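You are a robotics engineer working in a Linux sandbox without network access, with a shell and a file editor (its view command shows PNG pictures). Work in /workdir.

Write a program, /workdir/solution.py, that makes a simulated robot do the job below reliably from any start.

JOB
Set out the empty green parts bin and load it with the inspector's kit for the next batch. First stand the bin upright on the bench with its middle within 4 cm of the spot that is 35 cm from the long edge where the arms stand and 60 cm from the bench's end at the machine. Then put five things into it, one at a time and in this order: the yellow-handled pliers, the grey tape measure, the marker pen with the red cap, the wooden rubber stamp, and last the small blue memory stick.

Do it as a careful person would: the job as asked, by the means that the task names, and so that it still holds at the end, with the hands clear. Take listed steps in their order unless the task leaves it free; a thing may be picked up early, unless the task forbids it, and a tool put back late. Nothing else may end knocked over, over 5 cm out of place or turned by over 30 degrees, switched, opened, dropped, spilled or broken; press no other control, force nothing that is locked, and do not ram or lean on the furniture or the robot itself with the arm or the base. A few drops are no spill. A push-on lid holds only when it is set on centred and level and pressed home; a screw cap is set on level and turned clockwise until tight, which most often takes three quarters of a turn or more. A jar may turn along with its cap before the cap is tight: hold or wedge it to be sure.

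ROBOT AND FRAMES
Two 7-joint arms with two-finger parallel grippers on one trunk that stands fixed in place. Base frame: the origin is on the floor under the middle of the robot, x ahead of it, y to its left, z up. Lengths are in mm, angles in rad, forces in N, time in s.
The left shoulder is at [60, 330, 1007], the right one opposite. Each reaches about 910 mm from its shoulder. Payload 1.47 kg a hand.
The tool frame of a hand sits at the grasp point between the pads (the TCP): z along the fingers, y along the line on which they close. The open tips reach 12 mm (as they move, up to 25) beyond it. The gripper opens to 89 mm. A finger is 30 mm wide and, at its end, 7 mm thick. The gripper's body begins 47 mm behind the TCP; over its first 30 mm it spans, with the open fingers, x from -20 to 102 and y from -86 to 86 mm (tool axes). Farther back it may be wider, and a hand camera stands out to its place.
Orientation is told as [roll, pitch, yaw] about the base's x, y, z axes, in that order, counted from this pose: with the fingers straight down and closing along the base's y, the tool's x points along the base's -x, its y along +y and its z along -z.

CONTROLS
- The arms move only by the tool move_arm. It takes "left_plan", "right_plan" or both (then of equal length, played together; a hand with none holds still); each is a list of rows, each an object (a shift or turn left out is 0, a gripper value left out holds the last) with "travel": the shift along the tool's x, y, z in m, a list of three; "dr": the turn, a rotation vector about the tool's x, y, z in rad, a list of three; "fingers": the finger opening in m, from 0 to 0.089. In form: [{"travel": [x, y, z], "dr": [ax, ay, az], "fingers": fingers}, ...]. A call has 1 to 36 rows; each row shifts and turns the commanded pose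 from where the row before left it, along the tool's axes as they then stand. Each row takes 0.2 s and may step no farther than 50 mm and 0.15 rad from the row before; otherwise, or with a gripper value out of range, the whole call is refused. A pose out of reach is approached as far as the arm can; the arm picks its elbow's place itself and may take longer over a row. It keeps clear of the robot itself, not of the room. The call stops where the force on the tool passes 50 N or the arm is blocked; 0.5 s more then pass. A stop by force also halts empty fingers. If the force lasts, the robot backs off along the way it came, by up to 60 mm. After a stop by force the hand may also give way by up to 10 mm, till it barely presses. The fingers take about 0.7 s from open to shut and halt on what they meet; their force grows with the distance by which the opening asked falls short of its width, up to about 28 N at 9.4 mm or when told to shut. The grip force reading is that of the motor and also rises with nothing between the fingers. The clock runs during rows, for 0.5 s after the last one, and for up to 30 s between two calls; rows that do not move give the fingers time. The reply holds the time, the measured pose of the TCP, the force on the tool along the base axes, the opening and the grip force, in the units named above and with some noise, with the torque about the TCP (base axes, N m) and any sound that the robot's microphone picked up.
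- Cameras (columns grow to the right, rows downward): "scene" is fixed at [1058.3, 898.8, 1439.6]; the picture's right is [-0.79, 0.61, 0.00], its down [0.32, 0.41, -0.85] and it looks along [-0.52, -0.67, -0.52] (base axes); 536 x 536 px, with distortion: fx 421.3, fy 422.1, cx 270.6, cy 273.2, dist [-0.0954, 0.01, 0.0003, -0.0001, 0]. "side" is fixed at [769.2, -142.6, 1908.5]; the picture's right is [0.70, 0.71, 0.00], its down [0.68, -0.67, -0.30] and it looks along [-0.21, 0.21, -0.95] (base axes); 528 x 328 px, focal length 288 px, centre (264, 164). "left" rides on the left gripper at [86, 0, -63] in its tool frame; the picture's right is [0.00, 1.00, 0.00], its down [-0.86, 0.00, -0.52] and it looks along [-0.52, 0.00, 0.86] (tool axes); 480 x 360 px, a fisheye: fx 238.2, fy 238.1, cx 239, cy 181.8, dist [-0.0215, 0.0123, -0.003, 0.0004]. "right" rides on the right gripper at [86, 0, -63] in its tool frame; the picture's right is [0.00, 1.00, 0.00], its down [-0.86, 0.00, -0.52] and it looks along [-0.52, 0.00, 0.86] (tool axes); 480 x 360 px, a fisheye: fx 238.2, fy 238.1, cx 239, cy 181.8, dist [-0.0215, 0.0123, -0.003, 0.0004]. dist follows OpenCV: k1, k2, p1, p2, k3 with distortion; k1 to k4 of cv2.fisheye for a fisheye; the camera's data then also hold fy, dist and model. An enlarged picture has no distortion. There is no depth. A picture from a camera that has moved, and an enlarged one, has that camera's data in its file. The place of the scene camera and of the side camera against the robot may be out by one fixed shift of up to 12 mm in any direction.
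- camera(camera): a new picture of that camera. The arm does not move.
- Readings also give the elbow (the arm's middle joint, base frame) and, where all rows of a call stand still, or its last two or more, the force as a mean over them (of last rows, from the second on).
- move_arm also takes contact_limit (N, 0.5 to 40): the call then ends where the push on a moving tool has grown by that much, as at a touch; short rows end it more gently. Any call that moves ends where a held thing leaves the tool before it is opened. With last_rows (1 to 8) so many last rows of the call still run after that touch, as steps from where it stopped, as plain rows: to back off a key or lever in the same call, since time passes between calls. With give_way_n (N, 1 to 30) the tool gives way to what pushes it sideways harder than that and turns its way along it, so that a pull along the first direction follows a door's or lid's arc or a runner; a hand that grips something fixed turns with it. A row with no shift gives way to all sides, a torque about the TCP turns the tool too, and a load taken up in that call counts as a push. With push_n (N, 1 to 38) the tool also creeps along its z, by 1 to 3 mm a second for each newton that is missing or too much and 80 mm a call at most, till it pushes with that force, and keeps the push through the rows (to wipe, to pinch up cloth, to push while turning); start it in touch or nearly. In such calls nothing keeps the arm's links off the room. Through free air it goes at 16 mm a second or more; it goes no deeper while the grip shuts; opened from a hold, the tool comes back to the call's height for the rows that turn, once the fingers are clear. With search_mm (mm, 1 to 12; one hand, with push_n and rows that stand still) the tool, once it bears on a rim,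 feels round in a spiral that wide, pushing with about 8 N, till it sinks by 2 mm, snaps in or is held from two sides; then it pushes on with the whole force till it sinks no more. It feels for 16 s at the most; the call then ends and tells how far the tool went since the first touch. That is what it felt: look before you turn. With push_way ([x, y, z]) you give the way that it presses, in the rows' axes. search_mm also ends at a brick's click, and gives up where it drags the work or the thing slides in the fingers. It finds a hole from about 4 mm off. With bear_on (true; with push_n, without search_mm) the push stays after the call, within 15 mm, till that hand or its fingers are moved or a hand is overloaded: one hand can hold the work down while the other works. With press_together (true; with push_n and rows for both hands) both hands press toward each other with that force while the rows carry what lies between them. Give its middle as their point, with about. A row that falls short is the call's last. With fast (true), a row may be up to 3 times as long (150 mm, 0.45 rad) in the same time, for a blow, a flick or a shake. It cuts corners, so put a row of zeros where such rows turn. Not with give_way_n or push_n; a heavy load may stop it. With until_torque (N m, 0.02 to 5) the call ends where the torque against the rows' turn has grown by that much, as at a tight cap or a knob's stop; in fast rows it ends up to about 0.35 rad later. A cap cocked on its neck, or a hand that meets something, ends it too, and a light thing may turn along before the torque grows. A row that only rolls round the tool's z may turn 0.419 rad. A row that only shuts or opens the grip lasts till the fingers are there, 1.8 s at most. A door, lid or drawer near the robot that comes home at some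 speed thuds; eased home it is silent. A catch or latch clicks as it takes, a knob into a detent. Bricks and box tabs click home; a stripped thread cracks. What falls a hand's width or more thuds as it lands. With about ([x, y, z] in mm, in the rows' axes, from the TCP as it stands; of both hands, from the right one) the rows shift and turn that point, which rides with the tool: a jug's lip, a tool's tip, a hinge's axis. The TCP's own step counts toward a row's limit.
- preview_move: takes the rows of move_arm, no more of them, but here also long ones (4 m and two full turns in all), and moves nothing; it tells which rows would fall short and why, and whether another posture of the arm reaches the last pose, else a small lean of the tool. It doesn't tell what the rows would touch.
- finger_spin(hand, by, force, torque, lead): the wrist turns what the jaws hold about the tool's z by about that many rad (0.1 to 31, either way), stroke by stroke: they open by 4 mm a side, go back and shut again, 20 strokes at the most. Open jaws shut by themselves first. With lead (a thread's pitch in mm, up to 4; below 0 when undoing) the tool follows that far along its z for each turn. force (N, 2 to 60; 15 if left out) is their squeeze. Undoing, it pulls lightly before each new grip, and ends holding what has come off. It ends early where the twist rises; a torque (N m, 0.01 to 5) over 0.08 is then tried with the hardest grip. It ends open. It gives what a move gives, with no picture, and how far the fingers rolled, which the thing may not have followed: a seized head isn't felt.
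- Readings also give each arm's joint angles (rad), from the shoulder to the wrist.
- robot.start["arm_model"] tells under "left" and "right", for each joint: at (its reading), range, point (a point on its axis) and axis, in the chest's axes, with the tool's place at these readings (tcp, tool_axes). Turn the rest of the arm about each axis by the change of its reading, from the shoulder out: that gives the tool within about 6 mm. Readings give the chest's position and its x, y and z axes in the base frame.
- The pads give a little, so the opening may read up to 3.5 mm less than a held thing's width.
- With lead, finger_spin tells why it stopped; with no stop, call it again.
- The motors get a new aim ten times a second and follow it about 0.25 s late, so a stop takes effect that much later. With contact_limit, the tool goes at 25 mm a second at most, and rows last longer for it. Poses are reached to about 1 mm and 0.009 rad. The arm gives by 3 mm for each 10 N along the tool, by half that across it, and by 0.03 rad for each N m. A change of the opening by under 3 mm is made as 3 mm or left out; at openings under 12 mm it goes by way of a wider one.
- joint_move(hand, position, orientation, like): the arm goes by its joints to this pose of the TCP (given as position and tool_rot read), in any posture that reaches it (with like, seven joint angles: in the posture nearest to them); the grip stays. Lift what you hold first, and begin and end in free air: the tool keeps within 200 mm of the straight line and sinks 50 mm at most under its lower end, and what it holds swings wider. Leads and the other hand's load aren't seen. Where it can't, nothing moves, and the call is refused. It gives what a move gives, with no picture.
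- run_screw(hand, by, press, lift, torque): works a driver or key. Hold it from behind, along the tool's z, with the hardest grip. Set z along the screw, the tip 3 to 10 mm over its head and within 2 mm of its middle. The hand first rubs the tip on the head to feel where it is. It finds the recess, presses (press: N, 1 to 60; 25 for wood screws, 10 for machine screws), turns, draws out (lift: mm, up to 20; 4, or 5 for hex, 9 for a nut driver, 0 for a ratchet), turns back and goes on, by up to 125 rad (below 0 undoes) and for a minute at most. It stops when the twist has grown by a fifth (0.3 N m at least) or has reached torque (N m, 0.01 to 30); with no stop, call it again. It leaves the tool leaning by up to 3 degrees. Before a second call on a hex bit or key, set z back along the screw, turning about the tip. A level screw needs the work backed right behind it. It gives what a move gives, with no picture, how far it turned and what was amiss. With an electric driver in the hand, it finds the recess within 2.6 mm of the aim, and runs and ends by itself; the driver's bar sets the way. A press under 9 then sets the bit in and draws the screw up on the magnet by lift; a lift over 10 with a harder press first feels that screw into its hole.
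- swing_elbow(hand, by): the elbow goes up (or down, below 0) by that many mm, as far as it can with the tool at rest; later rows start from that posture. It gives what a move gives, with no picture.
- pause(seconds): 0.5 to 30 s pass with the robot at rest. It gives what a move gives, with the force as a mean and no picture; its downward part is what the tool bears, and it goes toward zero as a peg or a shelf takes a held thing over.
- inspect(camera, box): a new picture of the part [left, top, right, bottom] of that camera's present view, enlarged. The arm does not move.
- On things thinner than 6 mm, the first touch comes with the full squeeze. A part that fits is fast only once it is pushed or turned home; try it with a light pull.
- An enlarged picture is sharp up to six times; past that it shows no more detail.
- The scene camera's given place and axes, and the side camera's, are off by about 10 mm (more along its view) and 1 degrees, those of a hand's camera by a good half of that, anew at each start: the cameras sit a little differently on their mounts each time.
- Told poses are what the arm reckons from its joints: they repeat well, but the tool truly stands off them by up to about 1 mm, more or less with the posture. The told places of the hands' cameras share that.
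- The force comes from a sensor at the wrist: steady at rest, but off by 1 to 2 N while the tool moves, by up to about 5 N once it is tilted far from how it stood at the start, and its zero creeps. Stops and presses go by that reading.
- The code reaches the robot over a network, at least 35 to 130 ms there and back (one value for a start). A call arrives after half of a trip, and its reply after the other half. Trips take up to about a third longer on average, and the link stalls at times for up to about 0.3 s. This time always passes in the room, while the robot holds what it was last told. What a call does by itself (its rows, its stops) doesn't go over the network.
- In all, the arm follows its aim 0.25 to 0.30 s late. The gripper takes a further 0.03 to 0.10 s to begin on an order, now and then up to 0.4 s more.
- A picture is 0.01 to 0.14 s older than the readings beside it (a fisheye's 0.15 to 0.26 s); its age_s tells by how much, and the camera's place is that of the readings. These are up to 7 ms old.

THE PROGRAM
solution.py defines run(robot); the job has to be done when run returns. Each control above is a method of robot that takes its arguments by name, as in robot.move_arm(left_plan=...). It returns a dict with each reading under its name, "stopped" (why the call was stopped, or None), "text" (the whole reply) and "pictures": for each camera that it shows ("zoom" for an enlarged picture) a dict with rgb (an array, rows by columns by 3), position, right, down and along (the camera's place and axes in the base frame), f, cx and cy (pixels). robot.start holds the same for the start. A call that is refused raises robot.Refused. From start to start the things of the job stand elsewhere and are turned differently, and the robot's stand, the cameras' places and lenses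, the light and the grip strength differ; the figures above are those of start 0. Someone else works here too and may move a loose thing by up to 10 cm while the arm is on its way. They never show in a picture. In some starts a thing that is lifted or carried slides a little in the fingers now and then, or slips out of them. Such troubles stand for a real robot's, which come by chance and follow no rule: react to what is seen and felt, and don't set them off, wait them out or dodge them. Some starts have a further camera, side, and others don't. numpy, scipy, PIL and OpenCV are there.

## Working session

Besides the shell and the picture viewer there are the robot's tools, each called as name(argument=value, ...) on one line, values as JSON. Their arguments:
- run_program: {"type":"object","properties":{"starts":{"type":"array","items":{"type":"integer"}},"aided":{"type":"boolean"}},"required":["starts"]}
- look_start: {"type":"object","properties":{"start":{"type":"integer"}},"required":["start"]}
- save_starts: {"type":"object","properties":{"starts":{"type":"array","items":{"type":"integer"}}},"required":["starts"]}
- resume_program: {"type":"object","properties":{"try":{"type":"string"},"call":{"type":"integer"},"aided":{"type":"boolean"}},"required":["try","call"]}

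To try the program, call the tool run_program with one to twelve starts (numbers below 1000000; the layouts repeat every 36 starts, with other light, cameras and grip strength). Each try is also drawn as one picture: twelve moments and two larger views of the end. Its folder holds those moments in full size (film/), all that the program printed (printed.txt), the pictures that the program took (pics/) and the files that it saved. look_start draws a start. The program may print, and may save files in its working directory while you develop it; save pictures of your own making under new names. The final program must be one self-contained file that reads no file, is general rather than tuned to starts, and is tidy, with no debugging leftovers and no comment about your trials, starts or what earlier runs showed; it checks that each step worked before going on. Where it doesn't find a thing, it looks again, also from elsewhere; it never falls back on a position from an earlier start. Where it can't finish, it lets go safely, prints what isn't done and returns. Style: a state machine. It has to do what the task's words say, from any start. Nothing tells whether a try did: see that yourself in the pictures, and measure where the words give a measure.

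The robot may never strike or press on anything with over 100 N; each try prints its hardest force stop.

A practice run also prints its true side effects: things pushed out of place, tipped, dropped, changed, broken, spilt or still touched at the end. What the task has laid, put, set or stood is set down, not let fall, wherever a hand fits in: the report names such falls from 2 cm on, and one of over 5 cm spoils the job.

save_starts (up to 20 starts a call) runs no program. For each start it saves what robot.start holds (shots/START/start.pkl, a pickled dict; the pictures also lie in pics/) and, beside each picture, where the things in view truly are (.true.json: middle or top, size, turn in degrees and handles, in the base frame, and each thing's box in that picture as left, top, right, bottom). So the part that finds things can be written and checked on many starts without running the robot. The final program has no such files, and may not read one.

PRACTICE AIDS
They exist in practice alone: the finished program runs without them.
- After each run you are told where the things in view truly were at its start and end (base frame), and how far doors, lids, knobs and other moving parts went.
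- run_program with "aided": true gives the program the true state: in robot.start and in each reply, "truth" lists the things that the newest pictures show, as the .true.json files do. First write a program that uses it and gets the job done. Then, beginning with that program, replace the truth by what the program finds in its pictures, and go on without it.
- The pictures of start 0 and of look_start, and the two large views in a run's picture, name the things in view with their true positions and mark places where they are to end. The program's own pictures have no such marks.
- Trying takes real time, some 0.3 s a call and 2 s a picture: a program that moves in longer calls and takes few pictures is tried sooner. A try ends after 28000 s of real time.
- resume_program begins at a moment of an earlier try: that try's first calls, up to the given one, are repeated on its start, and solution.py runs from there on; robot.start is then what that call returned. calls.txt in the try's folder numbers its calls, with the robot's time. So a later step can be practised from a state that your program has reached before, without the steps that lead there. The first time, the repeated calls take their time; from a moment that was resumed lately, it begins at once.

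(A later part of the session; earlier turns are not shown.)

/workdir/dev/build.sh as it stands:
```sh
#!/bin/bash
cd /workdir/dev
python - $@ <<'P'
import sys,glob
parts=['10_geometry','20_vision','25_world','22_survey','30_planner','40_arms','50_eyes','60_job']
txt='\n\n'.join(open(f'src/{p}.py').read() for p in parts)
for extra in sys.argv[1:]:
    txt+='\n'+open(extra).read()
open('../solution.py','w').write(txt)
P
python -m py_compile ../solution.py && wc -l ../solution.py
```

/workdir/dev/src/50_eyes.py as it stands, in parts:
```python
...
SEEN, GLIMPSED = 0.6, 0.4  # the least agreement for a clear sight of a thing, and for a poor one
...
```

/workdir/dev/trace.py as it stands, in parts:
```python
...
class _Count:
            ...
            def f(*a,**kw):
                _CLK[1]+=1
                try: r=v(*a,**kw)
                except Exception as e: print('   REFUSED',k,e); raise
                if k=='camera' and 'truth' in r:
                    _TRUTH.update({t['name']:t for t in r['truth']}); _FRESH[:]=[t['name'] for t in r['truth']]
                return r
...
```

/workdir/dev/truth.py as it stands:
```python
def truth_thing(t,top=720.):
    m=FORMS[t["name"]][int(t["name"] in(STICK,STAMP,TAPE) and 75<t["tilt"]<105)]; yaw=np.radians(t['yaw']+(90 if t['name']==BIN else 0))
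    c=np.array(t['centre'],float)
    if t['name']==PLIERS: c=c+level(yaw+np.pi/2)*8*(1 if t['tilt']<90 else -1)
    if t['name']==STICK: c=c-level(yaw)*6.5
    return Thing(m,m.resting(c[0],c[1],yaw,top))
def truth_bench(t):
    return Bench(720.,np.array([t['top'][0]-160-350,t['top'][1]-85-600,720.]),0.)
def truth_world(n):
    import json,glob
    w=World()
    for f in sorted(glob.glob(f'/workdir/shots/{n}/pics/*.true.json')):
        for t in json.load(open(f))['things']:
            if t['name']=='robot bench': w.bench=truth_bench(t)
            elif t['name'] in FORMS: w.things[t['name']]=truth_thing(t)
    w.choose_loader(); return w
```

```bash
cd /workdir/dev; for d in ../runs/023_*; do echo "== $d"; grep -E "DROP|BAD|DOUBT|NOT |stop |REFUSED|DIVERT|GIVE|hidden|approach->PLAN|final=False|posture.*#|bin f0 .* final=True" $d/trace.txt | sed 's/np.float64//g; s/array//g; s/stopped in row/row/; s/the held thing left the tool.*/LEFT/' | cut -c1-150; done
```

```text
== ../runs/023_start11
[54s #29] plan->APPROACH bin f0 left w3.0 final=True cost 0.3 from [765. 121. 782.] to [816. -12. 782.] cpu1
   DROP at 0.16483579979077717 bin frame [-214.    0.] h 147
   DROP at 0.2824650531286228 bin frame [-156.    2.] h 110
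== ../runs/023_start14
[54s #30] plan->APPROACH stick f0 right w18 final=False cost 2.2 from [ 772. -100.  723.] to [ 782. -137.  723.] cpu3
[123s #53] plan->APPROACH bin f0 left w3.0 final=True cost 0.2 from [799. 374. 781.] to [817.  38. 781.] cpu1
[165s #76] plan->APPROACH pliers f0 left w50 final=False cost 2.9 from [573. -23. 726.] to [569. -23. 726.] cpu2
   DROP at 0.38633142406692667 bin frame [-157.    1.] h 168
   see16 DOUBT bin 0.86 [23. -7.  0.] 0.09 err(-16.1,6.4,-7) tilt0 BAD
[258s #125] plan->APPROACH pliers f0 left w50 final=False cost 8.6 from [666. -43. 726.] to [634. 290. 726.] cpu2
[306s #149] plan->APPROACH bin f0 right w3.0 final=True cost 0.7 from [833.  29. 781.] to [817.  38. 781.] cpu1
[404s #200] plan->APPROACH measure f0 right w32 final=False cost 8.1 from [ 911. -160.  752.] to [609. -53. 752.] cpu2
   DROP at 0.2713518743558836 bin frame [-189.    0.] h 100
== ../runs/023_start2
[56s #29] plan->APPROACH pliers f0 left w50 final=False cost 3.2 from [652.  44. 725.] to [591.  24. 725.] cpu3
   stop left [626.4  33.9 773.9] row 11 (left hand): LEFT
   NOT ARRIVED [590.  34. 772.] [626.  34. 774.] [0.281, 0.82, 0.276, 1.442, -0.267, 0.913, 0.862]
[126s #48] plan->APPROACH pliers f0 left w50 final=False cost 3.0 from [636.  40. 725.] to [593.  28. 725.] cpu2
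   stop left [619.7  34.8 772.3] row 5 (left hand): LEFT
   NOT ARRIVED [592.  37. 772.] [620.  35. 772.] [0.272, 0.803, 0.283, 1.477, -0.265, 0.897, 0.853]
[158s #66] plan->APPROACH pliers f0 left w50 final=False cost 3.0 from [630.  40. 725.] to [594.  28. 725.] cpu2
[200s #87] plan->APPROACH stick f0 right w18 final=False cost 2.6 from [709. -99. 722.] to [ 557. -125.  722.] cpu4
[247s #110] plan->APPROACH bin f0 left w3.0 final=True cost 3.9 from [787. 336. 780.] to [814.  35. 780.] cpu0
   stop left [802.8  -9.8 892.7] row 23 (left hand): LEFT
   NOT ARRIVED [801. -47. 875.] [803. -10. 893.] [0.862, 1.115, -0.656, 1.012, -0.155, 0.565, 1.018]
[287s #130] plan->APPROACH bin f0 left w3.0 final=True cost 0.2 from [794. 127. 780.] to [814.  35. 780.] cpu1
   DROP at 0.3777063590955787 bin frame [-157.    1.] h 166
   see22 DOUBT bin 0.86 [ 21. -16.   0.] 0.16 err(-16.6,17.9,-10) tilt0 BAD
[373s #178] plan->APPROACH pliers f0 right w50 final=False cost 8.1 from [679. -84. 725.] to [ 608. -315.  725.] cpu2
   see24 DOUBT measure 0.55 [ 0. -1.  0.] -0.41 err(1.0,0.8,1) tilt1
[381s #182] approach->PLAN  cpu1
   see25 measure NOT SEEN [((0.64), 1, ([976., 363., 733.])), ((0.58), 0, ([ 787., -145.,  751.]))] [786.0, -144.0, 753.0]
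[398s #191] plan->APPROACH pliers f0 right w50 final=False cost 8.4 from [679. -83. 725.] to [ 626. -326.  725.] cpu2
[446s #215] plan->APPROACH bin f0 right w3.0 final=True cost 0.6 from [830.  16. 780.] to [814.  35. 780.] cpu0
[485s #238] plan->APPROACH bin f0 left w3.0 final=True cost 0.2 from [808.  32. 780.] to [814.  35. 780.] cpu0
   DROP at 0.3504188073285791 bin frame [-159.    2.] h 101
== ../runs/023_start24
[57s #28] plan->APPROACH stick f0 right w18 final=False cost 2.8 from [ 752. -110.  724.] to [ 662. -229.  724.] cpu3
[127s #49] plan->APPROACH bin f0 left w3.0 final=False cost 0.7 from [857. 215. 782.] to [824. 209. 782.] cpu2
[172s #72] plan->APPROACH bin f0 left w3.0 final=True cost 0.2 from [824. 206. 782.] to [817.  38. 782.] cpu1
   stop left [789.4 104.1 870.8] row 6 (left hand): LEFT
   NOT ARRIVED [790. 105. 872.] [789. 104. 871.] [0.394, 0.998, -0.075, 0.906, -0.197, 0.976, 0.801]
[203s #89] plan->APPROACH bin f0 left w3.0 final=True cost 0.2 from [826.  62. 782.] to [817.  38. 782.] cpu1
   DROP at 0.3315664706314714 bin frame [-185.    0.] h 159
   see18 DOUBT bin 0.88 [21.  4.  0.] 0.04 err(-15.8,-5.4,-3) tilt0 BAD
[303s #141] plan->APPROACH pliers f0 right w50 final=False cost 3.6 from [656. -58. 727.] to [590. -89. 727.] cpu2
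[347s #163] plan->APPROACH bin f0 left w3.0 final=False cost 0.6 from [832.  37. 782.] to [824.  58. 782.] cpu3
[391s #186] plan->APPROACH bin f0 left w3.0 final=True cost 0.2 from [823.  56. 782.] to [817.  38. 782.] cpu1
[489s #236] plan->APPROACH measure f0 right w32 final=False cost 3.1 from [ 904. -175.  753.] to [ 639. -109.  753.] cpu1
   stop right [591.5 -55.3 854.9] row 18 (right hand): LEFT
   NOT ARRIVED [591. -55. 856.] [592. -55. 855.] [0.756, 0.358, -0.26, 2.162, 0.175, 0.136, -0.702]
   DROP at 0.19416372265742926 bin frame [-188.    1.] h 104
== ../runs/023_start30
[55s #29] plan->APPROACH bin f0 left w3.0 final=False cost 0.4 from [764. 142. 783.] to [762. 148. 783.] cpu5
[136s #54] plan->APPROACH bin f0 left w3.0 final=True cost 0.3 from [763. 146. 783.] to [816. -13. 783.] cpu0
   see13 pliers f3 0.79 (rival 0.37) [ 569. -161.  728.] moved 67.7 0.51  err(-4.0,6.9,-14) tilt1 BAD
[210s #90] plan->APPROACH pliers f3 right w24 final=False cost 2.8 from [ 569. -161.  728.] to [ 569. -161.  728.] cpu0
   see14 pliers f3 0.83 (rival 0.35) [ 570. -160.  728.] moved 0.9 0.00  err(-3.3,7.4,-14) tilt1 BAD
[238s #106] plan->APPROACH pliers f0 left w50 final=False cost 2.9 from [ 565. -161.  728.] to [ 559. -156.  728.] cpu2
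   DROP at 0.2904715138654499 bin frame [-185.    2.] h 158
   see20 DOUBT bin 0.87 [19. -1.  0.] 0.02 err(-12.4,-1.2,-2) tilt0 BAD
[343s #159] plan->APPROACH bin f0 right w3.0 final=True cost 1.9 from [829. -18. 783.] to [816. -13. 783.] cpu0
[482s #235] plan->APPROACH pen f0 right w17 final=False cost 1.9 from [ 622. -354.  729.] to [ 620. -353.  729.] cpu1
   DROP at 0.1611350232918793 bin frame [-213.   -0.] h 101
== ../runs/023_start5
[60s #32] plan->APPROACH bin f0 left w3.0 final=True cost 0.9 from [751. 235. 783.] to [829. -46. 783.] cpu0
   DROP at 0.37055469072660246 bin frame [-156.    2.] h 170
   see12 pliers NOT SEEN [((0.53), 0, ([ 722., -128.,  728.])), ((0.4), 1, ([ 743., -135.,  728.]))] [715.0, -115.0, 773.0]
   see12 DOUBT bin 0.71 [ 38. -11.   0.] 0.10 err(-22.3,13.0,-12) tilt0 BAD
   see13 pliers NOT SEEN [((0.5), 0, ([ 723., -129.,  728.])), ((0.23), 0, ([834., 448., 728.]))] [715.0, -115.0, 773.0]
   see13 DOUBT bin 0.76 [34. -9.  0.] 0.20 err(-22.3,13.0,-12) tilt0 BAD
   see13 DOUBT measure 0.46 [ 28. -27.   0.] 0.34 err(-0.0,1.0,-0) tilt1
   see17 pliers NOT SEEN [((0.57), 0, ([ 714., -124.,  731.])), ((0.52), 0, ([ 780., -141.,  731.]))] [715.0, -115.0, 773.0]
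   see17 DOUBT bin 0.79 [ 22. -13.   0.] 0.19 err(-22.3,13.0,-12) tilt0 BAD
   see20 pliers NOT SEEN [((0.27), 0, ([755., 448., 728.])), ((0.27), 0, ([782., 417., 728.]))] [715.0, -115.0, 773.0]
   see24 pliers NOT SEEN [((0.54), 0, ([1038.,  272.,  728.])), ((0.51), 0, ([ 715., -122.,  731.]))] [715.0, -115.0, 773.0]
   see24 DOUBT bin 0.78 [ 23. -12.   0.] 0.17 err(-22.3,13.0,-12) tilt0 BAD
   see24 DOUBT measure 0.63 [ 7. -5.  0.] 0.41 err(-0.0,1.0,-0) tilt1
   see26 pliers NOT SEEN [((0.18), 0, ([951., 269., 728.])), ((0.16), 0, ([952., 251., 728.]))] [715.0, -115.0, 773.0]
   see30 pliers f0 0.51 (rival 0.35) [ 720. -127.  728.] moved 59.6 0.04  err(7.6,-4.4,-2) tilt41 BAD
   see30 DOUBT bin 0.50 [ 33. -20.   0.] 0.09 err(-22.3,13.0,-12) tilt0 BAD
[330s #160] plan->APPROACH bin f0 right w3.0 final=False cost 47.0 from [848. -66. 783.] to [815.   8. 783.] cpu2
[368s #182] plan->APPROACH bin f0 left w3.0 final=False cost 46.7 from [815.   8. 783.] to [784.  81. 783.] cpu6
   see36 DOUBT pliers 0.32 [-12. -22.   0.] -0.08 err(27.8,42.9,17) tilt179 BAD
[422s #209] plan->APPROACH pliers f0 right w50 final=False cost 4.7 from [ 693. -171.  728.] to [ 739. -349.  728.] cpu2
[471s #233] plan->APPROACH bin f0 right w3.0 final=True cost 0.3 from [782.  80. 783.] to [829. -46. 783.] cpu1
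[621s #311] plan->APPROACH pen f0 right w17 final=False cost 2.2 from [ 595. -292.  730.] to [ 565. -297.  730.] cpu1
   DROP at 0.13773492411930197 bin frame [-215.    0.] h 101
   see55 DOUBT measure 0.64 [-1.  5.  0.] 0.41 err(0.3,-2.2,-0) tilt1
[708s #359] approach->PLAN  cpu0
== ../runs/023_start6
[55s #29] plan->APPROACH pliers f0 left w50 final=False cost 3.6 from [667.  23. 729.] to [ 587. -105.  729.] cpu2
[132s #52] plan->APPROACH bin f0 left w3.0 final=True cost 0.3 from [749. 285. 784.] to [815.  -7. 784.] cpu1
   DROP at 0.18301510212851807 bin frame [-214.    1.] h 149
[326s #155] plan->APPROACH pen f0 right w17 final=False cost 1.9 from [ 591. -296.  731.] to [ 592. -293.  731.] cpu1
   stop right [ 578.4 -232.   789.5] row 4 (right hand): LEFT
   NOT ARRIVED [589. -88. 866.] [ 578. -232.  790.] [0.218, 0.52, 0.162, 1.918, -0.763, 0.949, 2.183]
   DROP at 0.2652806547768989 bin frame [-183.    1.] h 102
== ../runs/023_start9
[58s #32] plan->APPROACH bin f0 left w3.0 final=False cost 0.4 from [766. 262. 783.] to [767. 262. 783.] cpu4
[124s #51] plan->APPROACH bin f0 left w3.0 final=False cost 0.7 from [792. 333. 783.] to [791. 286. 783.] cpu3
[164s #72] plan->APPROACH bin f0 left w3.0 final=True cost 0.3 from [792. 283. 783.] to [815. -10. 783.] cpu1
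[203s #93] plan->APPROACH pliers f0 left w50 final=False cost 2.9 from [542. -83. 728.] to [558. -76. 728.] cpu2
   stop left [558.8 -66.5 775. ] row 5 (left hand): LEFT
   NOT ARRIVED [559. -66. 775.] [559. -66. 775.] [0.325, 0.86, 0.478, 1.433, -0.449, 0.962, -0.824]
[237s #110] plan->APPROACH pliers f0 left w50 final=False cost 2.9 from [547. -76. 728.] to [559. -79. 728.] cpu2
   DROP at 0.362477892892783 bin frame [-156.    2.] h 170
   see20 DOUBT bin 0.94 [14. -1.  0.] 0.02 err(-11.0,0.3,-2) tilt0 BAD
[328s #158] plan->APPROACH bin f0 left w3.0 final=False cost 47.2 from [824. -13. 783.] to [814. 168. 783.] cpu4
[373s #181] plan->APPROACH pliers f1 left w24 final=False cost 0.0 from [680. -58. 728.] to [680. -58. 728.] cpu0
   see24 pliers f1 0.66 (rival 0.47) [678. -60. 728.] moved 2.9 0.03  err(2.6,-4.3,9) tilt179 BAD
[402s #197] plan->APPROACH pliers f0 right w50 final=False cost 3.3 from [680. -57. 728.] to [599. -68. 728.] cpu3
[456s #219] plan->APPROACH bin f0 left w3.0 final=True cost 0.3 from [812. 168. 783.] to [815. -10. 783.] cpu1
[615s #301] plan->APPROACH pen f0 right w17 final=False cost 1.9 from [ 628. -307.  729.] to [ 616. -308.  729.] cpu3
   stop right [ 616.5 -306.7  779.1] row 21 (right hand): LEFT
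   NOT ARRIVED [ 615. -307.  779.] [ 616. -307.  779.] [-0.316, 0.576, 0.368, 1.873, -0.188, 0.737, -1.539]
   DROP at 0.33890411774256035 bin frame [-154.    2.] h 111
   stop right [586.9 -84.7 785.8] row 4 (right hand): LEFT
   NOT ARRIVED [589. -90. 864.] [587. -85. 786.] [-0.503, 0.742, 0.846, 2.122, -0.323, 0.187, -0.761]
   stop right [587.7 -83.4 793.6] row 5 (right hand): LEFT
   NOT ARRIVED [589. -90. 864.] [588. -83. 794.] [-0.023, 0.506, 0.466, 2.143, 0.52, 0.133, -1.237]
```

```bash
cd /workdir/dev; cp -r src /tmp/src_023; ./build.sh truth.py trace.py; cat > brief.sh <<'P'
# brief.sh run-prefix : the unusual lines of each trace
for d in /workdir/runs/$1*; do echo "== $(basename $d) $(grep -c 'plan->APPROACH' $d/trace.txt) plans"; grep -E "DROP|BAD|DOUBT|NOT SEEN|stop |REFUSED|SOUND|DIVERT|GIVE|Not fin|hidden|fell|approach->PLAN|grasp->CHECK|Traceback| 0\.[0-6][0-9] \(rival|let go at \[.* [1-9][0-9]\.[0-9]*\]|cost [1-9][0-9]\.| f[1-9] |doubted \{" $d/trace.txt | sed 's/np.float64//g; s/array//g; s/stopped in row/row/; s/the held thing left the tool.*/LEFT/' | cut -c1-${2:-150}; done
P
```

```text
2020 ../solution.py
```

run_program(starts=[300,301,302,303,304,305,306,307,308,309,310,311], aided=true)

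```text
start 300: the program ran to its end; ended at 481 s after 250 calls; force stops 0; side effects: none; picture: runs/024_start300/film.png
truly, at the start (base frame, mm): parts bin middle [750.0, 235.0, 782.0], turned -90.0 degrees; robot bench top [1000.0, 35.0, 720.0], turned 180.0 degrees; pliers middle [632.0, -131.0, 728.0], turned 93.0 degrees; tape measure middle [809.0, -237.0, 753.0], turned 78.0 degrees; marker pen middle [630.0, -305.0, 729.0], turned 122.0 degrees; rubber stamp middle [561.0, 23.0, 759.0], turned 133.0 degrees; memory stick middle [743.0, -210.0, 724.0], turned -173.0 degrees
truly, at the end (base frame, mm): parts bin middle [831.0, -54.0, 782.0], turned -76.0 degrees; robot bench top [1000.0, 35.0, 720.0], turned 180.0 degrees; pliers middle [852.0, -36.0, 732.0], turned 161.0 degrees; tape measure middle [773.0, -96.0, 757.0], turned 152.0 degrees; marker pen middle [843.0, -36.0, 747.0], turned -129.0 degrees; rubber stamp middle [760.0, -46.0, 763.0], turned 153.0 degrees; memory stick middle [817.0, -41.0, 745.0], turned -127.0 degrees
The bin stands on its spot, with the kit in it.

start 301: the program ran to its end; ended at 438 s after 214 calls; force stops 0; side effects: none; picture: runs/024_start301/film.png
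truly, at the start (base frame, mm): parts bin middle [783.0, 205.0, 782.0], turned 160.0 degrees; robot bench top [1000.0, 35.0, 720.0], turned 180.0 degrees; pliers middle [599.0, -149.0, 728.0], turned 76.0 degrees; tape measure middle [761.0, -351.0, 753.0], turned -126.0 degrees; marker pen middle [625.0, -403.0, 729.0], turned -64.0 degrees; rubber stamp middle [561.0, 54.0, 759.0], turned 78.0 degrees; memory stick middle [688.0, -227.0, 724.0], turned -149.0 degrees
truly, at the end (base frame, mm): parts bin middle [831.0, -57.0, 782.0], turned -77.0 degrees; robot bench top [1000.0, 35.0, 720.0], turned 180.0 degrees; pliers middle [852.0, -39.0, 732.0], turned 161.0 degrees; tape measure middle [773.0, -99.0, 757.0], turned 152.0 degrees; marker pen middle [855.0, -45.0, 746.0], turned 48.0 degrees; rubber stamp middle [760.0, -50.0, 763.0], turned 154.0 degrees; memory stick middle [818.0, -46.0, 745.0], turned -127.0 degrees
The bin stands on its spot, with the kit in it.

start 302: the program ran to its end; ended at 560 s after 287 calls; force stops 0; side effects: none; picture: runs/024_start302/film.png
truly, at the start (base frame, mm): parts bin middle [796.0, 373.0, 782.0], turned 1.0 degrees; robot bench top [1000.0, 135.0, 720.0], turned 180.0 degrees; pliers middle [577.0, -29.0, 728.0], turned 36.0 degrees; tape measure middle [908.0, -160.0, 753.0], turned 50.0 degrees; marker pen middle [653.0, -199.0, 729.0], turned 144.0 degrees; rubber stamp middle [633.0, 149.0, 759.0], turned -177.0 degrees; memory stick middle [776.0, -103.0, 724.0], turned -27.0 degrees
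truly, at the end (base frame, mm): parts bin middle [818.0, 37.0, 782.0], turned -70.0 degrees; robot bench top [1000.0, 135.0, 720.0], turned 180.0 degrees; pliers middle [835.0, 57.0, 732.0], turned 166.0 degrees; tape measure middle [764.0, -11.0, 757.0], turned -21.0 degrees; marker pen middle [833.0, 60.0, 748.0], turned -126.0 degrees; rubber stamp middle [745.0, 39.0, 763.0], turned 160.0 degrees; memory stick middle [811.0, 59.0, 747.0], turned 56.0 degrees
The bin stands on its spot, with the kit in it.

start 303: the program ran to its end; ended at 543 s after 269 calls; force stops 0; side effects: none; picture: runs/024_start303/film.png
truly, at the start (base frame, mm): parts bin middle [764.0, 275.0, 782.0], turned 3.0 degrees; robot bench top [1000.0, 85.0, 720.0], turned 180.0 degrees; pliers middle [680.0, 21.0, 728.0], turned -91.0 degrees; tape measure middle [854.0, -209.0, 753.0], turned -69.0 degrees; marker pen middle [676.0, -300.0, 729.0], turned 150.0 degrees; rubber stamp middle [539.0, 62.0, 759.0], turned 85.0 degrees; memory stick middle [707.0, -162.0, 724.0], turned 24.0 degrees
truly, at the end (base frame, mm): parts bin middle [818.0, -5.0, 782.0], turned -73.0 degrees; robot bench top [1000.0, 85.0, 720.0], turned 180.0 degrees; pliers middle [837.0, 14.0, 732.0], turned 164.0 degrees; tape measure middle [763.0, -51.0, 757.0], turned -24.0 degrees; marker pen middle [824.0, 18.0, 746.0], turned -126.0 degrees; rubber stamp middle [746.0, -3.0, 763.0], turned 157.0 degrees; memory stick middle [801.0, 18.0, 745.0], turned 53.0 degrees
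The bin stands on its spot, with the kit in it.

start 304: the program ran to its end; ended at 521 s after 261 calls; force stops 0; side effects: none; picture: runs/024_start304/film.png
truly, at the start (base frame, mm): parts bin middle [763.0, 241.0, 782.0], turned -170.0 degrees; robot bench top [1000.0, 85.0, 720.0], turned 180.0 degrees; pliers middle [560.0, -64.0, 728.0], turned -166.0 degrees; tape measure middle [789.0, -257.0, 753.0], turned -150.0 degrees; marker pen middle [679.0, -388.0, 729.0], turned 83.0 degrees; rubber stamp middle [532.0, 53.0, 759.0], turned 56.0 degrees; memory stick middle [700.0, -150.0, 724.0], turned 180.0 degrees
truly, at the end (base frame, mm): parts bin middle [817.0, -11.0, 782.0], turned -73.0 degrees; robot bench top [1000.0, 85.0, 720.0], turned 180.0 degrees; pliers middle [835.0, 10.0, 732.0], turned 164.0 degrees; tape measure middle [761.0, -55.0, 757.0], turned 155.0 degrees; marker pen middle [828.0, 9.0, 747.0], turned -125.0 degrees; rubber stamp middle [748.0, -7.0, 763.0], turned 157.0 degrees; memory stick middle [812.0, 12.0, 747.0], turned 56.0 degrees
The bin stands on its spot, with the kit in it.

start 305: the program ran to its end; ended at 648 s after 339 calls; force stops 0; side effects: none; picture: runs/024_start305/film.png
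truly, at the start (base frame, mm): parts bin middle [803.0, 253.0, 782.0], turned 0.0 degrees; robot bench top [1000.0, 85.0, 720.0], turned 180.0 degrees; pliers middle [653.0, -3.0, 728.0], turned -92.0 degrees; tape measure middle [800.0, -213.0, 753.0], turned 99.0 degrees; marker pen middle [656.0, -250.0, 729.0], turned 46.0 degrees; rubber stamp middle [555.0, 135.0, 759.0], turned 172.0 degrees; memory stick middle [680.0, -140.0, 724.0], turned 123.0 degrees
truly, at the end (base frame, mm): parts bin middle [816.0, -12.0, 782.0], turned -73.0 degrees; robot bench top [1000.0, 85.0, 720.0], turned 180.0 degrees; pliers middle [836.0, 10.0, 732.0], turned 163.0 degrees; tape measure middle [760.0, -57.0, 757.0], turned 156.0 degrees; marker pen middle [839.0, 3.0, 746.0], turned 55.0 degrees; rubber stamp middle [744.0, -11.0, 763.0], turned -24.0 degrees; memory stick middle [813.0, 5.0, 742.0], turned 55.0 degrees
The marker pen slipped out of the fingers.
The rubber stamp slipped out of the fingers.
The rubber stamp slipped out of the fingers.
The bin stands on its spot, with the kit in it.

start 306: the program ran to its end; ended at 606 s after 307 calls; force stops 0; side effects: none; picture: runs/024_start306/film.png
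truly, at the start (base frame, mm): parts bin middle [807.0, 270.0, 782.0], turned 172.0 degrees; robot bench top [1000.0, 35.0, 720.0], turned -180.0 degrees; pliers middle [574.0, -99.0, 728.0], turned -147.0 degrees; tape measure middle [789.0, -222.0, 753.0], turned -140.0 degrees; marker pen middle [637.0, -246.0, 729.0], turned 179.0 degrees; rubber stamp middle [568.0, 13.0, 759.0], turned 74.0 degrees; memory stick middle [700.0, -200.0, 724.0], turned -180.0 degrees
truly, at the end (base frame, mm): parts bin middle [832.0, -53.0, 782.0], turned -76.0 degrees; robot bench top [1000.0, 35.0, 720.0], turned -180.0 degrees; pliers middle [852.0, -34.0, 732.0], turned 161.0 degrees; tape measure middle [773.0, -94.0, 757.0], turned 152.0 degrees; marker pen middle [844.0, -34.0, 747.0], turned -129.0 degrees; rubber stamp middle [762.0, -44.0, 763.0], turned 153.0 degrees; memory stick middle [817.0, -40.0, 745.0], turned -130.0 degrees
The bin stands on its spot, with the kit in it.

start 307: the program ran to its end; ended at 754 s after 389 calls; force stops 0; side effects: none; picture: runs/024_start307/film.png
truly, at the start (base frame, mm): parts bin middle [827.0, 209.0, 782.0], turned 13.0 degrees; robot bench top [1050.0, 135.0, 720.0], turned 180.0 degrees; pliers middle [592.0, -43.0, 728.0], turned 91.0 degrees; tape measure middle [843.0, -216.0, 753.0], turned -43.0 degrees; marker pen middle [635.0, -305.0, 729.0], turned -122.0 degrees; rubber stamp middle [587.0, 124.0, 759.0], turned -172.0 degrees; memory stick middle [739.0, -159.0, 724.0], turned -171.0 degrees
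truly, at the end (base frame, mm): parts bin middle [863.0, 59.0, 782.0], turned -115.0 degrees; robot bench top [1050.0, 135.0, 720.0], turned 180.0 degrees; pliers middle [891.0, 66.0, 732.0], turned 123.0 degrees; tape measure middle [794.0, 65.0, 757.0], turned -66.0 degrees; marker pen middle [889.0, 60.0, 747.0], turned 11.0 degrees; rubber stamp middle [818.0, 108.0, 763.0], turned -68.0 degrees; memory stick middle [866.0, 87.0, 742.0], turned -162.0 degrees
The parts bin slipped out of the fingers.
The tape measure slipped out of the fingers.
The memory stick slipped out of the fingers.
The bin stands on its spot, with the kit in it.

start 308: the program ran to its end; ended at 570 s after 301 calls; force stops 0; side effects: none; picture: runs/024_start308/film.png
truly, at the start (base frame, mm): parts bin middle [774.0, 263.0, 782.0], turned 79.0 degrees; robot bench top [1000.0, 135.0, 720.0], turned -180.0 degrees; pliers middle [562.0, -58.0, 728.0], turned -144.0 degrees; tape measure middle [829.0, -276.0, 753.0], turned 107.0 degrees; marker pen middle [643.0, -308.0, 729.0], turned -24.0 degrees; rubber stamp middle [574.0, 92.0, 759.0], turned 44.0 degrees; memory stick middle [719.0, -136.0, 724.0], turned -97.0 degrees
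truly, at the end (base frame, mm): parts bin middle [817.0, 37.0, 782.0], turned -70.0 degrees; robot bench top [1000.0, 135.0, 720.0], turned -180.0 degrees; pliers middle [836.0, 60.0, 732.0], turned 167.0 degrees; tape measure middle [764.0, -12.0, 757.0], turned 158.0 degrees; marker pen middle [835.0, 54.0, 748.0], turned 56.0 degrees; rubber stamp middle [747.0, 35.0, 763.0], turned 159.0 degrees; memory stick middle [809.0, 48.0, 746.0], turned -114.0 degrees
The bin stands on its spot, with the kit in it.

start 309: the program ran to its end; ended at 611 s after 302 calls; force stops 0; side effects: none; picture: runs/024_start309/film.png
truly, at the start (base frame, mm): parts bin middle [797.0, 180.0, 782.0], turned 82.0 degrees; robot bench top [1000.0, 85.0, 720.0], turned 180.0 degrees; pliers middle [562.0, -113.0, 728.0], turned -145.0 degrees; tape measure middle [823.0, -250.0, 753.0], turned -75.0 degrees; marker pen middle [675.0, -310.0, 729.0], turned 79.0 degrees; rubber stamp middle [591.0, 97.0, 759.0], turned 155.0 degrees; memory stick middle [752.0, -191.0, 724.0], turned 124.0 degrees
truly, at the end (base frame, mm): parts bin middle [817.0, -9.0, 782.0], turned -73.0 degrees; robot bench top [1000.0, 85.0, 720.0], turned 180.0 degrees; pliers middle [837.0, 12.0, 732.0], turned 161.0 degrees; tape measure middle [762.0, -56.0, 757.0], turned -25.0 degrees; marker pen middle [833.0, 6.0, 748.0], turned 54.0 degrees; rubber stamp middle [746.0, -8.0, 763.0], turned 155.0 degrees; memory stick middle [799.0, -9.0, 741.0], turned -124.0 degrees
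The rubber stamp slipped out of the fingers.
The bin stands on its spot, with the kit in it.

start 310: the program ran to its end; ended at 469 s after 234 calls; force stops 0; side effects: none; picture: runs/024_start310/film.png
truly, at the start (base frame, mm): parts bin middle [750.0, 335.0, 782.0], turned -90.0 degrees; robot bench top [1000.0, 135.0, 720.0], turned 180.0 degrees; pliers middle [538.0, -39.0, 728.0], turned 111.0 degrees; tape measure middle [820.0, -238.0, 753.0], turned -22.0 degrees; marker pen middle [643.0, -348.0, 729.0], turned 51.0 degrees; rubber stamp middle [626.0, 112.0, 759.0], turned -150.0 degrees; memory stick middle [758.0, -132.0, 724.0], turned -159.0 degrees
truly, at the end (base frame, mm): parts bin middle [817.0, 36.0, 782.0], turned -70.0 degrees; robot bench top [1000.0, 135.0, 720.0], turned 180.0 degrees; pliers middle [832.0, 56.0, 732.0], turned 169.0 degrees; tape measure middle [763.0, -14.0, 757.0], turned -21.0 degrees; marker pen middle [836.0, 50.0, 747.0], turned 57.0 degrees; rubber stamp middle [741.0, 33.0, 763.0], turned -20.0 degrees; memory stick middle [805.0, 44.0, 746.0], turned -116.0 degrees
The bin stands on its spot, with the kit in it.

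start 311: the program ran to its end; ended at 683 s after 374 calls; force stops 0; side effects: none; picture: runs/024_start311/film.png
truly, at the start (base frame, mm): parts bin middle [842.0, 102.0, 782.0], turned 11.0 degrees; robot bench top [1000.0, 35.0, 720.0], turned 180.0 degrees; pliers middle [613.0, -163.0, 728.0], turned -97.0 degrees; tape measure middle [805.0, -225.0, 753.0], turned -8.0 degrees; marker pen middle [660.0, -385.0, 729.0], turned -89.0 degrees; rubber stamp middle [545.0, -84.0, 759.0], turned 86.0 degrees; memory stick middle [700.0, -200.0, 724.0], turned 180.0 degrees
truly, at the end (base frame, mm): parts bin middle [834.0, -53.0, 782.0], turned -76.0 degrees; robot bench top [1000.0, 35.0, 720.0], turned 180.0 degrees; pliers middle [855.0, -35.0, 732.0], turned 161.0 degrees; tape measure middle [776.0, -95.0, 757.0], turned -27.0 degrees; marker pen middle [855.0, -42.0, 747.0], turned 49.0 degrees; rubber stamp middle [763.0, -45.0, 763.0], turned 153.0 degrees; memory stick middle [820.0, -39.0, 745.0], turned -122.0 degrees
The tape measure slipped out of the fingers.
The rubber stamp slipped out of the fingers.
The bin stands on its spot, with the kit in it.
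```

```bash
cd /workdir/dev; sh brief.sh 024
```

```text
== 024_start300 9 plans
[149s #65] grasp->CHECK width 25.0 off [-0.3  0.1 99.8] cpu0
   see35 stick f1 0.87 (rival 0.00) [820. -37. 747.] moved 8.6 3.07 in err(-0.5,-1.1,-0) tilt89
== 024_start301 7 plans
   see31 stick f1 0.86 (rival 0.00) [823. -41. 746.] moved 7.7 0.06 in err(0.9,-0.7,-0) tilt89
== 024_start302 11 plans
[149s #64] grasp->CHECK width 24.9 off [-0.  -0.4 99.8] cpu0
   see13 DOUBT measure 0.70 [ 3. -3.  0.] 0.45 err(1.9,0.4,-4) tilt1
[310s #144] plan->APPROACH measure f0 right w32 final=False cost 10.5 from [ 908. -160.  752.] to [638. -61. 752.] cpu1
   see23 DOUBT bin 0.72 [16.  9.  0.] 0.02 err(-2.8,-1.3,-0) tilt0
[365s #175] approach->PLAN  cpu0
   see40 stick f1 0.86 (rival 0.00) [807.  53. 744.] moved 9.7 3.13 in err(-0.8,-0.7,0) tilt89
== 024_start303 10 plans
[159s #62] grasp->CHECK width 24.4 off [ -0.5   1.1 129.6] cpu0
[491s #241] plan->APPROACH stick f0 right w18 final=True cost 12.3 from [ 700. -165.  727.] to [812.   8. 764.] cpu0
== 024_start304 9 plans
   see31 DOUBT measure 0.60 [10. 12.  0.] -0.20 err(-0.7,-0.3,-1) tilt1
   see36 stick f1 0.80 (rival 0.00) [807.   5. 747.] moved 10.2 0.01 in err(-1.3,-1.2,-0) tilt93
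== 024_start305 14 plans
[157s #63] grasp->CHECK width 24.5 off [ -1.    0.1 121.9] cpu0
   stop right [ 603.7 -130.1  811.7] row 8 (right hand): LEFT
   stop right [555.7 130.5 821.3] row 1 (right hand): LEFT
   stop right [632.1 -72.4 900. ] row 16 (right hand): LEFT
   see33 stamp f1 0.75 (rival 0.28) [ 618. -163.  735.] moved 98.3 0.66  err(2.2,0.0,-1) tilt89
[480s #247] plan->APPROACH stamp f1 left w32 final=False cost 2.0 from [ 618. -163.  735.] to [ 564. -153.  758.] cpu2
   see34 stamp f1 0.90 (rival 0.47) [ 619. -161.  735.] moved 2.7 0.01  err(3.5,2.4,-1) tilt89
   see35 DOUBT measure 0.66 [2. 5. 0.] 0.49 err(0.1,-0.6,-0) tilt1
   see37 DOUBT measure 0.58 [5. 6. 0.] 0.42 err(1.7,1.4,0) tilt1
[544s #279] approach->PLAN  cpu0
== 024_start306 13 plans
[426s #204] grasp->CHECK width 38.7 off [-0.2 -0.2 98.7] cpu0
   see28 DOUBT measure 0.47 [2. 5. 0.] 0.43 err(0.4,-1.1,0) tilt1
[437s #212] approach->PLAN  cpu0
   see30 DOUBT measure 0.50 [4. 6. 0.] 0.45 err(0.8,-0.3,1) tilt1
[449s #221] approach->PLAN  cpu0
   see43 stick f1 0.86 (rival 0.00) [821. -35. 746.] moved 9.1 0.09 in err(-0.6,0.1,1) tilt89
== 024_start307 17 plans
   stop left [762.7 293.8 908.9] row 10 (left hand): LEFT
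[272s #124] approach->PLAN  cpu0
   stop right [ 796.7 -152.5  840.7] row 5 (right hand): LEFT
   see20 measure f1 0.89 (rival 0.76) [ 866. -165.  738.] moved 67.8 0.18  err(1.5,-1.5,2) tilt90
[302s #141] plan->APPROACH measure f1 right w70 final=False cost 2.3 from [ 866. -165.  738.] to [656. -64. 738.] cpu5
   see21 measure f1 0.98 (rival 0.08) [ 867. -165.  738.] moved 2.0 0.04  err(3.3,-2.5,-0) tilt90
   see22 measure f1 0.97 (rival 0.39) [658. -64. 738.] moved 0.7 0.00  err(1.8,-1.4,0) tilt90
[351s #165] plan->APPROACH measure f1 right w70 final=False cost 1.9 from [658. -64. 738.] to [661. -62. 756.] cpu4
   see23 measure f1 0.92 (rival 0.05) [660. -64. 738.] moved 2.2 0.00  err(3.9,-0.9,0) tilt90
   stop left [660.4  86.1 787.8] row 12 (left hand): LEFT
   see43 DOUBT measure 0.57 [17.  8.  0.] 0.26 err(1.9,2.9,-0) tilt1
[690s #348] approach->PLAN  cpu0
   see45 DOUBT measure 0.59 [13.  9.  0.] 0.16 err(2.9,2.1,1) tilt1
[700s #357] approach->PLAN  cpu0
== 024_start308 11 plans
   see39 stick f1 0.80 (rival 0.00) [812.  52. 744.] moved 7.3 0.15 in err(-0.1,-2.2,1) tilt90
== 024_start309 13 plans
   let go at [ 0.7  0.  22.5] w 3.3
   let go at [ 0.6  0.4 20.7] w 69.2
   stop right [633.2 -70.9 866.3] row 12 (right hand): LEFT
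   see30 DOUBT bin 0.92 [13.  6.  0.] 0.01 err(-1.4,-3.1,-0) tilt0
[453s #222] approach->PLAN  cpu1
   see32 DOUBT bin 0.92 [13.  6.  0.] 0.01 err(-1.8,-3.4,-0) tilt0
[466s #230] approach->PLAN  cpu0
   see39 stick f1 0.87 (rival 0.00) [804.  -4. 748.] moved 12.2 3.07 in err(0.9,0.0,-0) tilt90
== 024_start310 8 plans
[114s #42] grasp->CHECK width 24.8 off [  0.4  -0.  100.6] cpu0
   see25 DOUBT measure 0.69 [13. -7.  0.] 0.10 err(0.5,-2.6,-1) tilt1
[418s #207] plan->APPROACH stick f0 right w18 final=True cost 10.0 from [ 764. -131.  723.] to [811.  47. 757.] cpu0
   see34 stick f1 0.81 (rival 0.00) [807.  46. 744.] moved 6.2 0.15 in err(-1.0,-3.3,1) tilt90
== 024_start311 19 plans
   see8 DOUBT stamp 0.21 [ 35. -16.   0.] 0.61 err(-0.0,-0.5,0) tilt0
[95s #38] approach->PLAN  cpu1
   see10 DOUBT stamp 0.00 [ 98. -47.   0.] -0.00 err(-0.0,-0.7,-2) tilt0
[111s #48] approach->PLAN  cpu1
   stop right [ 803.1 -243.4  816.5] row 6 (right hand): LEFT
   let go at [ 0.  -0.2 21.2] w 3.1
   see16 DOUBT pliers 0.28 [-1. 21.  0.] -0.12 err(1.2,0.8,0) tilt1
[203s #100] approach->PLAN  cpu0
   see18 DOUBT pliers 0.29 [-1. 19.  0.] -0.13 err(0.6,0.7,0) tilt1
[218s #108] approach->PLAN  cpu0
   see28 DOUBT pen 0.28 [-18.   1.   0.] -0.29 err(3.2,-1.1,1) tilt0
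[360s #186] approach->PLAN  cpu0
   see30 DOUBT pen 0.28 [-14.  -0.   0.] -0.26 err(0.8,-0.2,1) tilt0
[370s #195] approach->PLAN  cpu0
   see36 DOUBT stick 0.00 [-21. -81.   0.] -0.00 err(2.1,-0.7,-1) tilt0
[430s #229] approach->PLAN  cpu0
   see37 DOUBT measure 0.64 [ 2. -4.  0.] -0.79 err(-1.6,-0.0,1) tilt1
   see39 DOUBT stick 0.00 [-21. -80.   0.] -0.00 err(0.1,-1.0,0) tilt0
[450s #241] approach->PLAN  cpu0
   see40 DOUBT measure 0.62 [ 1. -2.  0.] -0.76 err(-0.2,-1.5,0) tilt1
   stop right [ 647.  -104.3  840. ] row 17 (right hand): LEFT
   see57 stick f1 0.85 (rival 0.00) [824. -34. 747.] moved 10.1 3.10 in err(0.2,-0.6,0) tilt89
```

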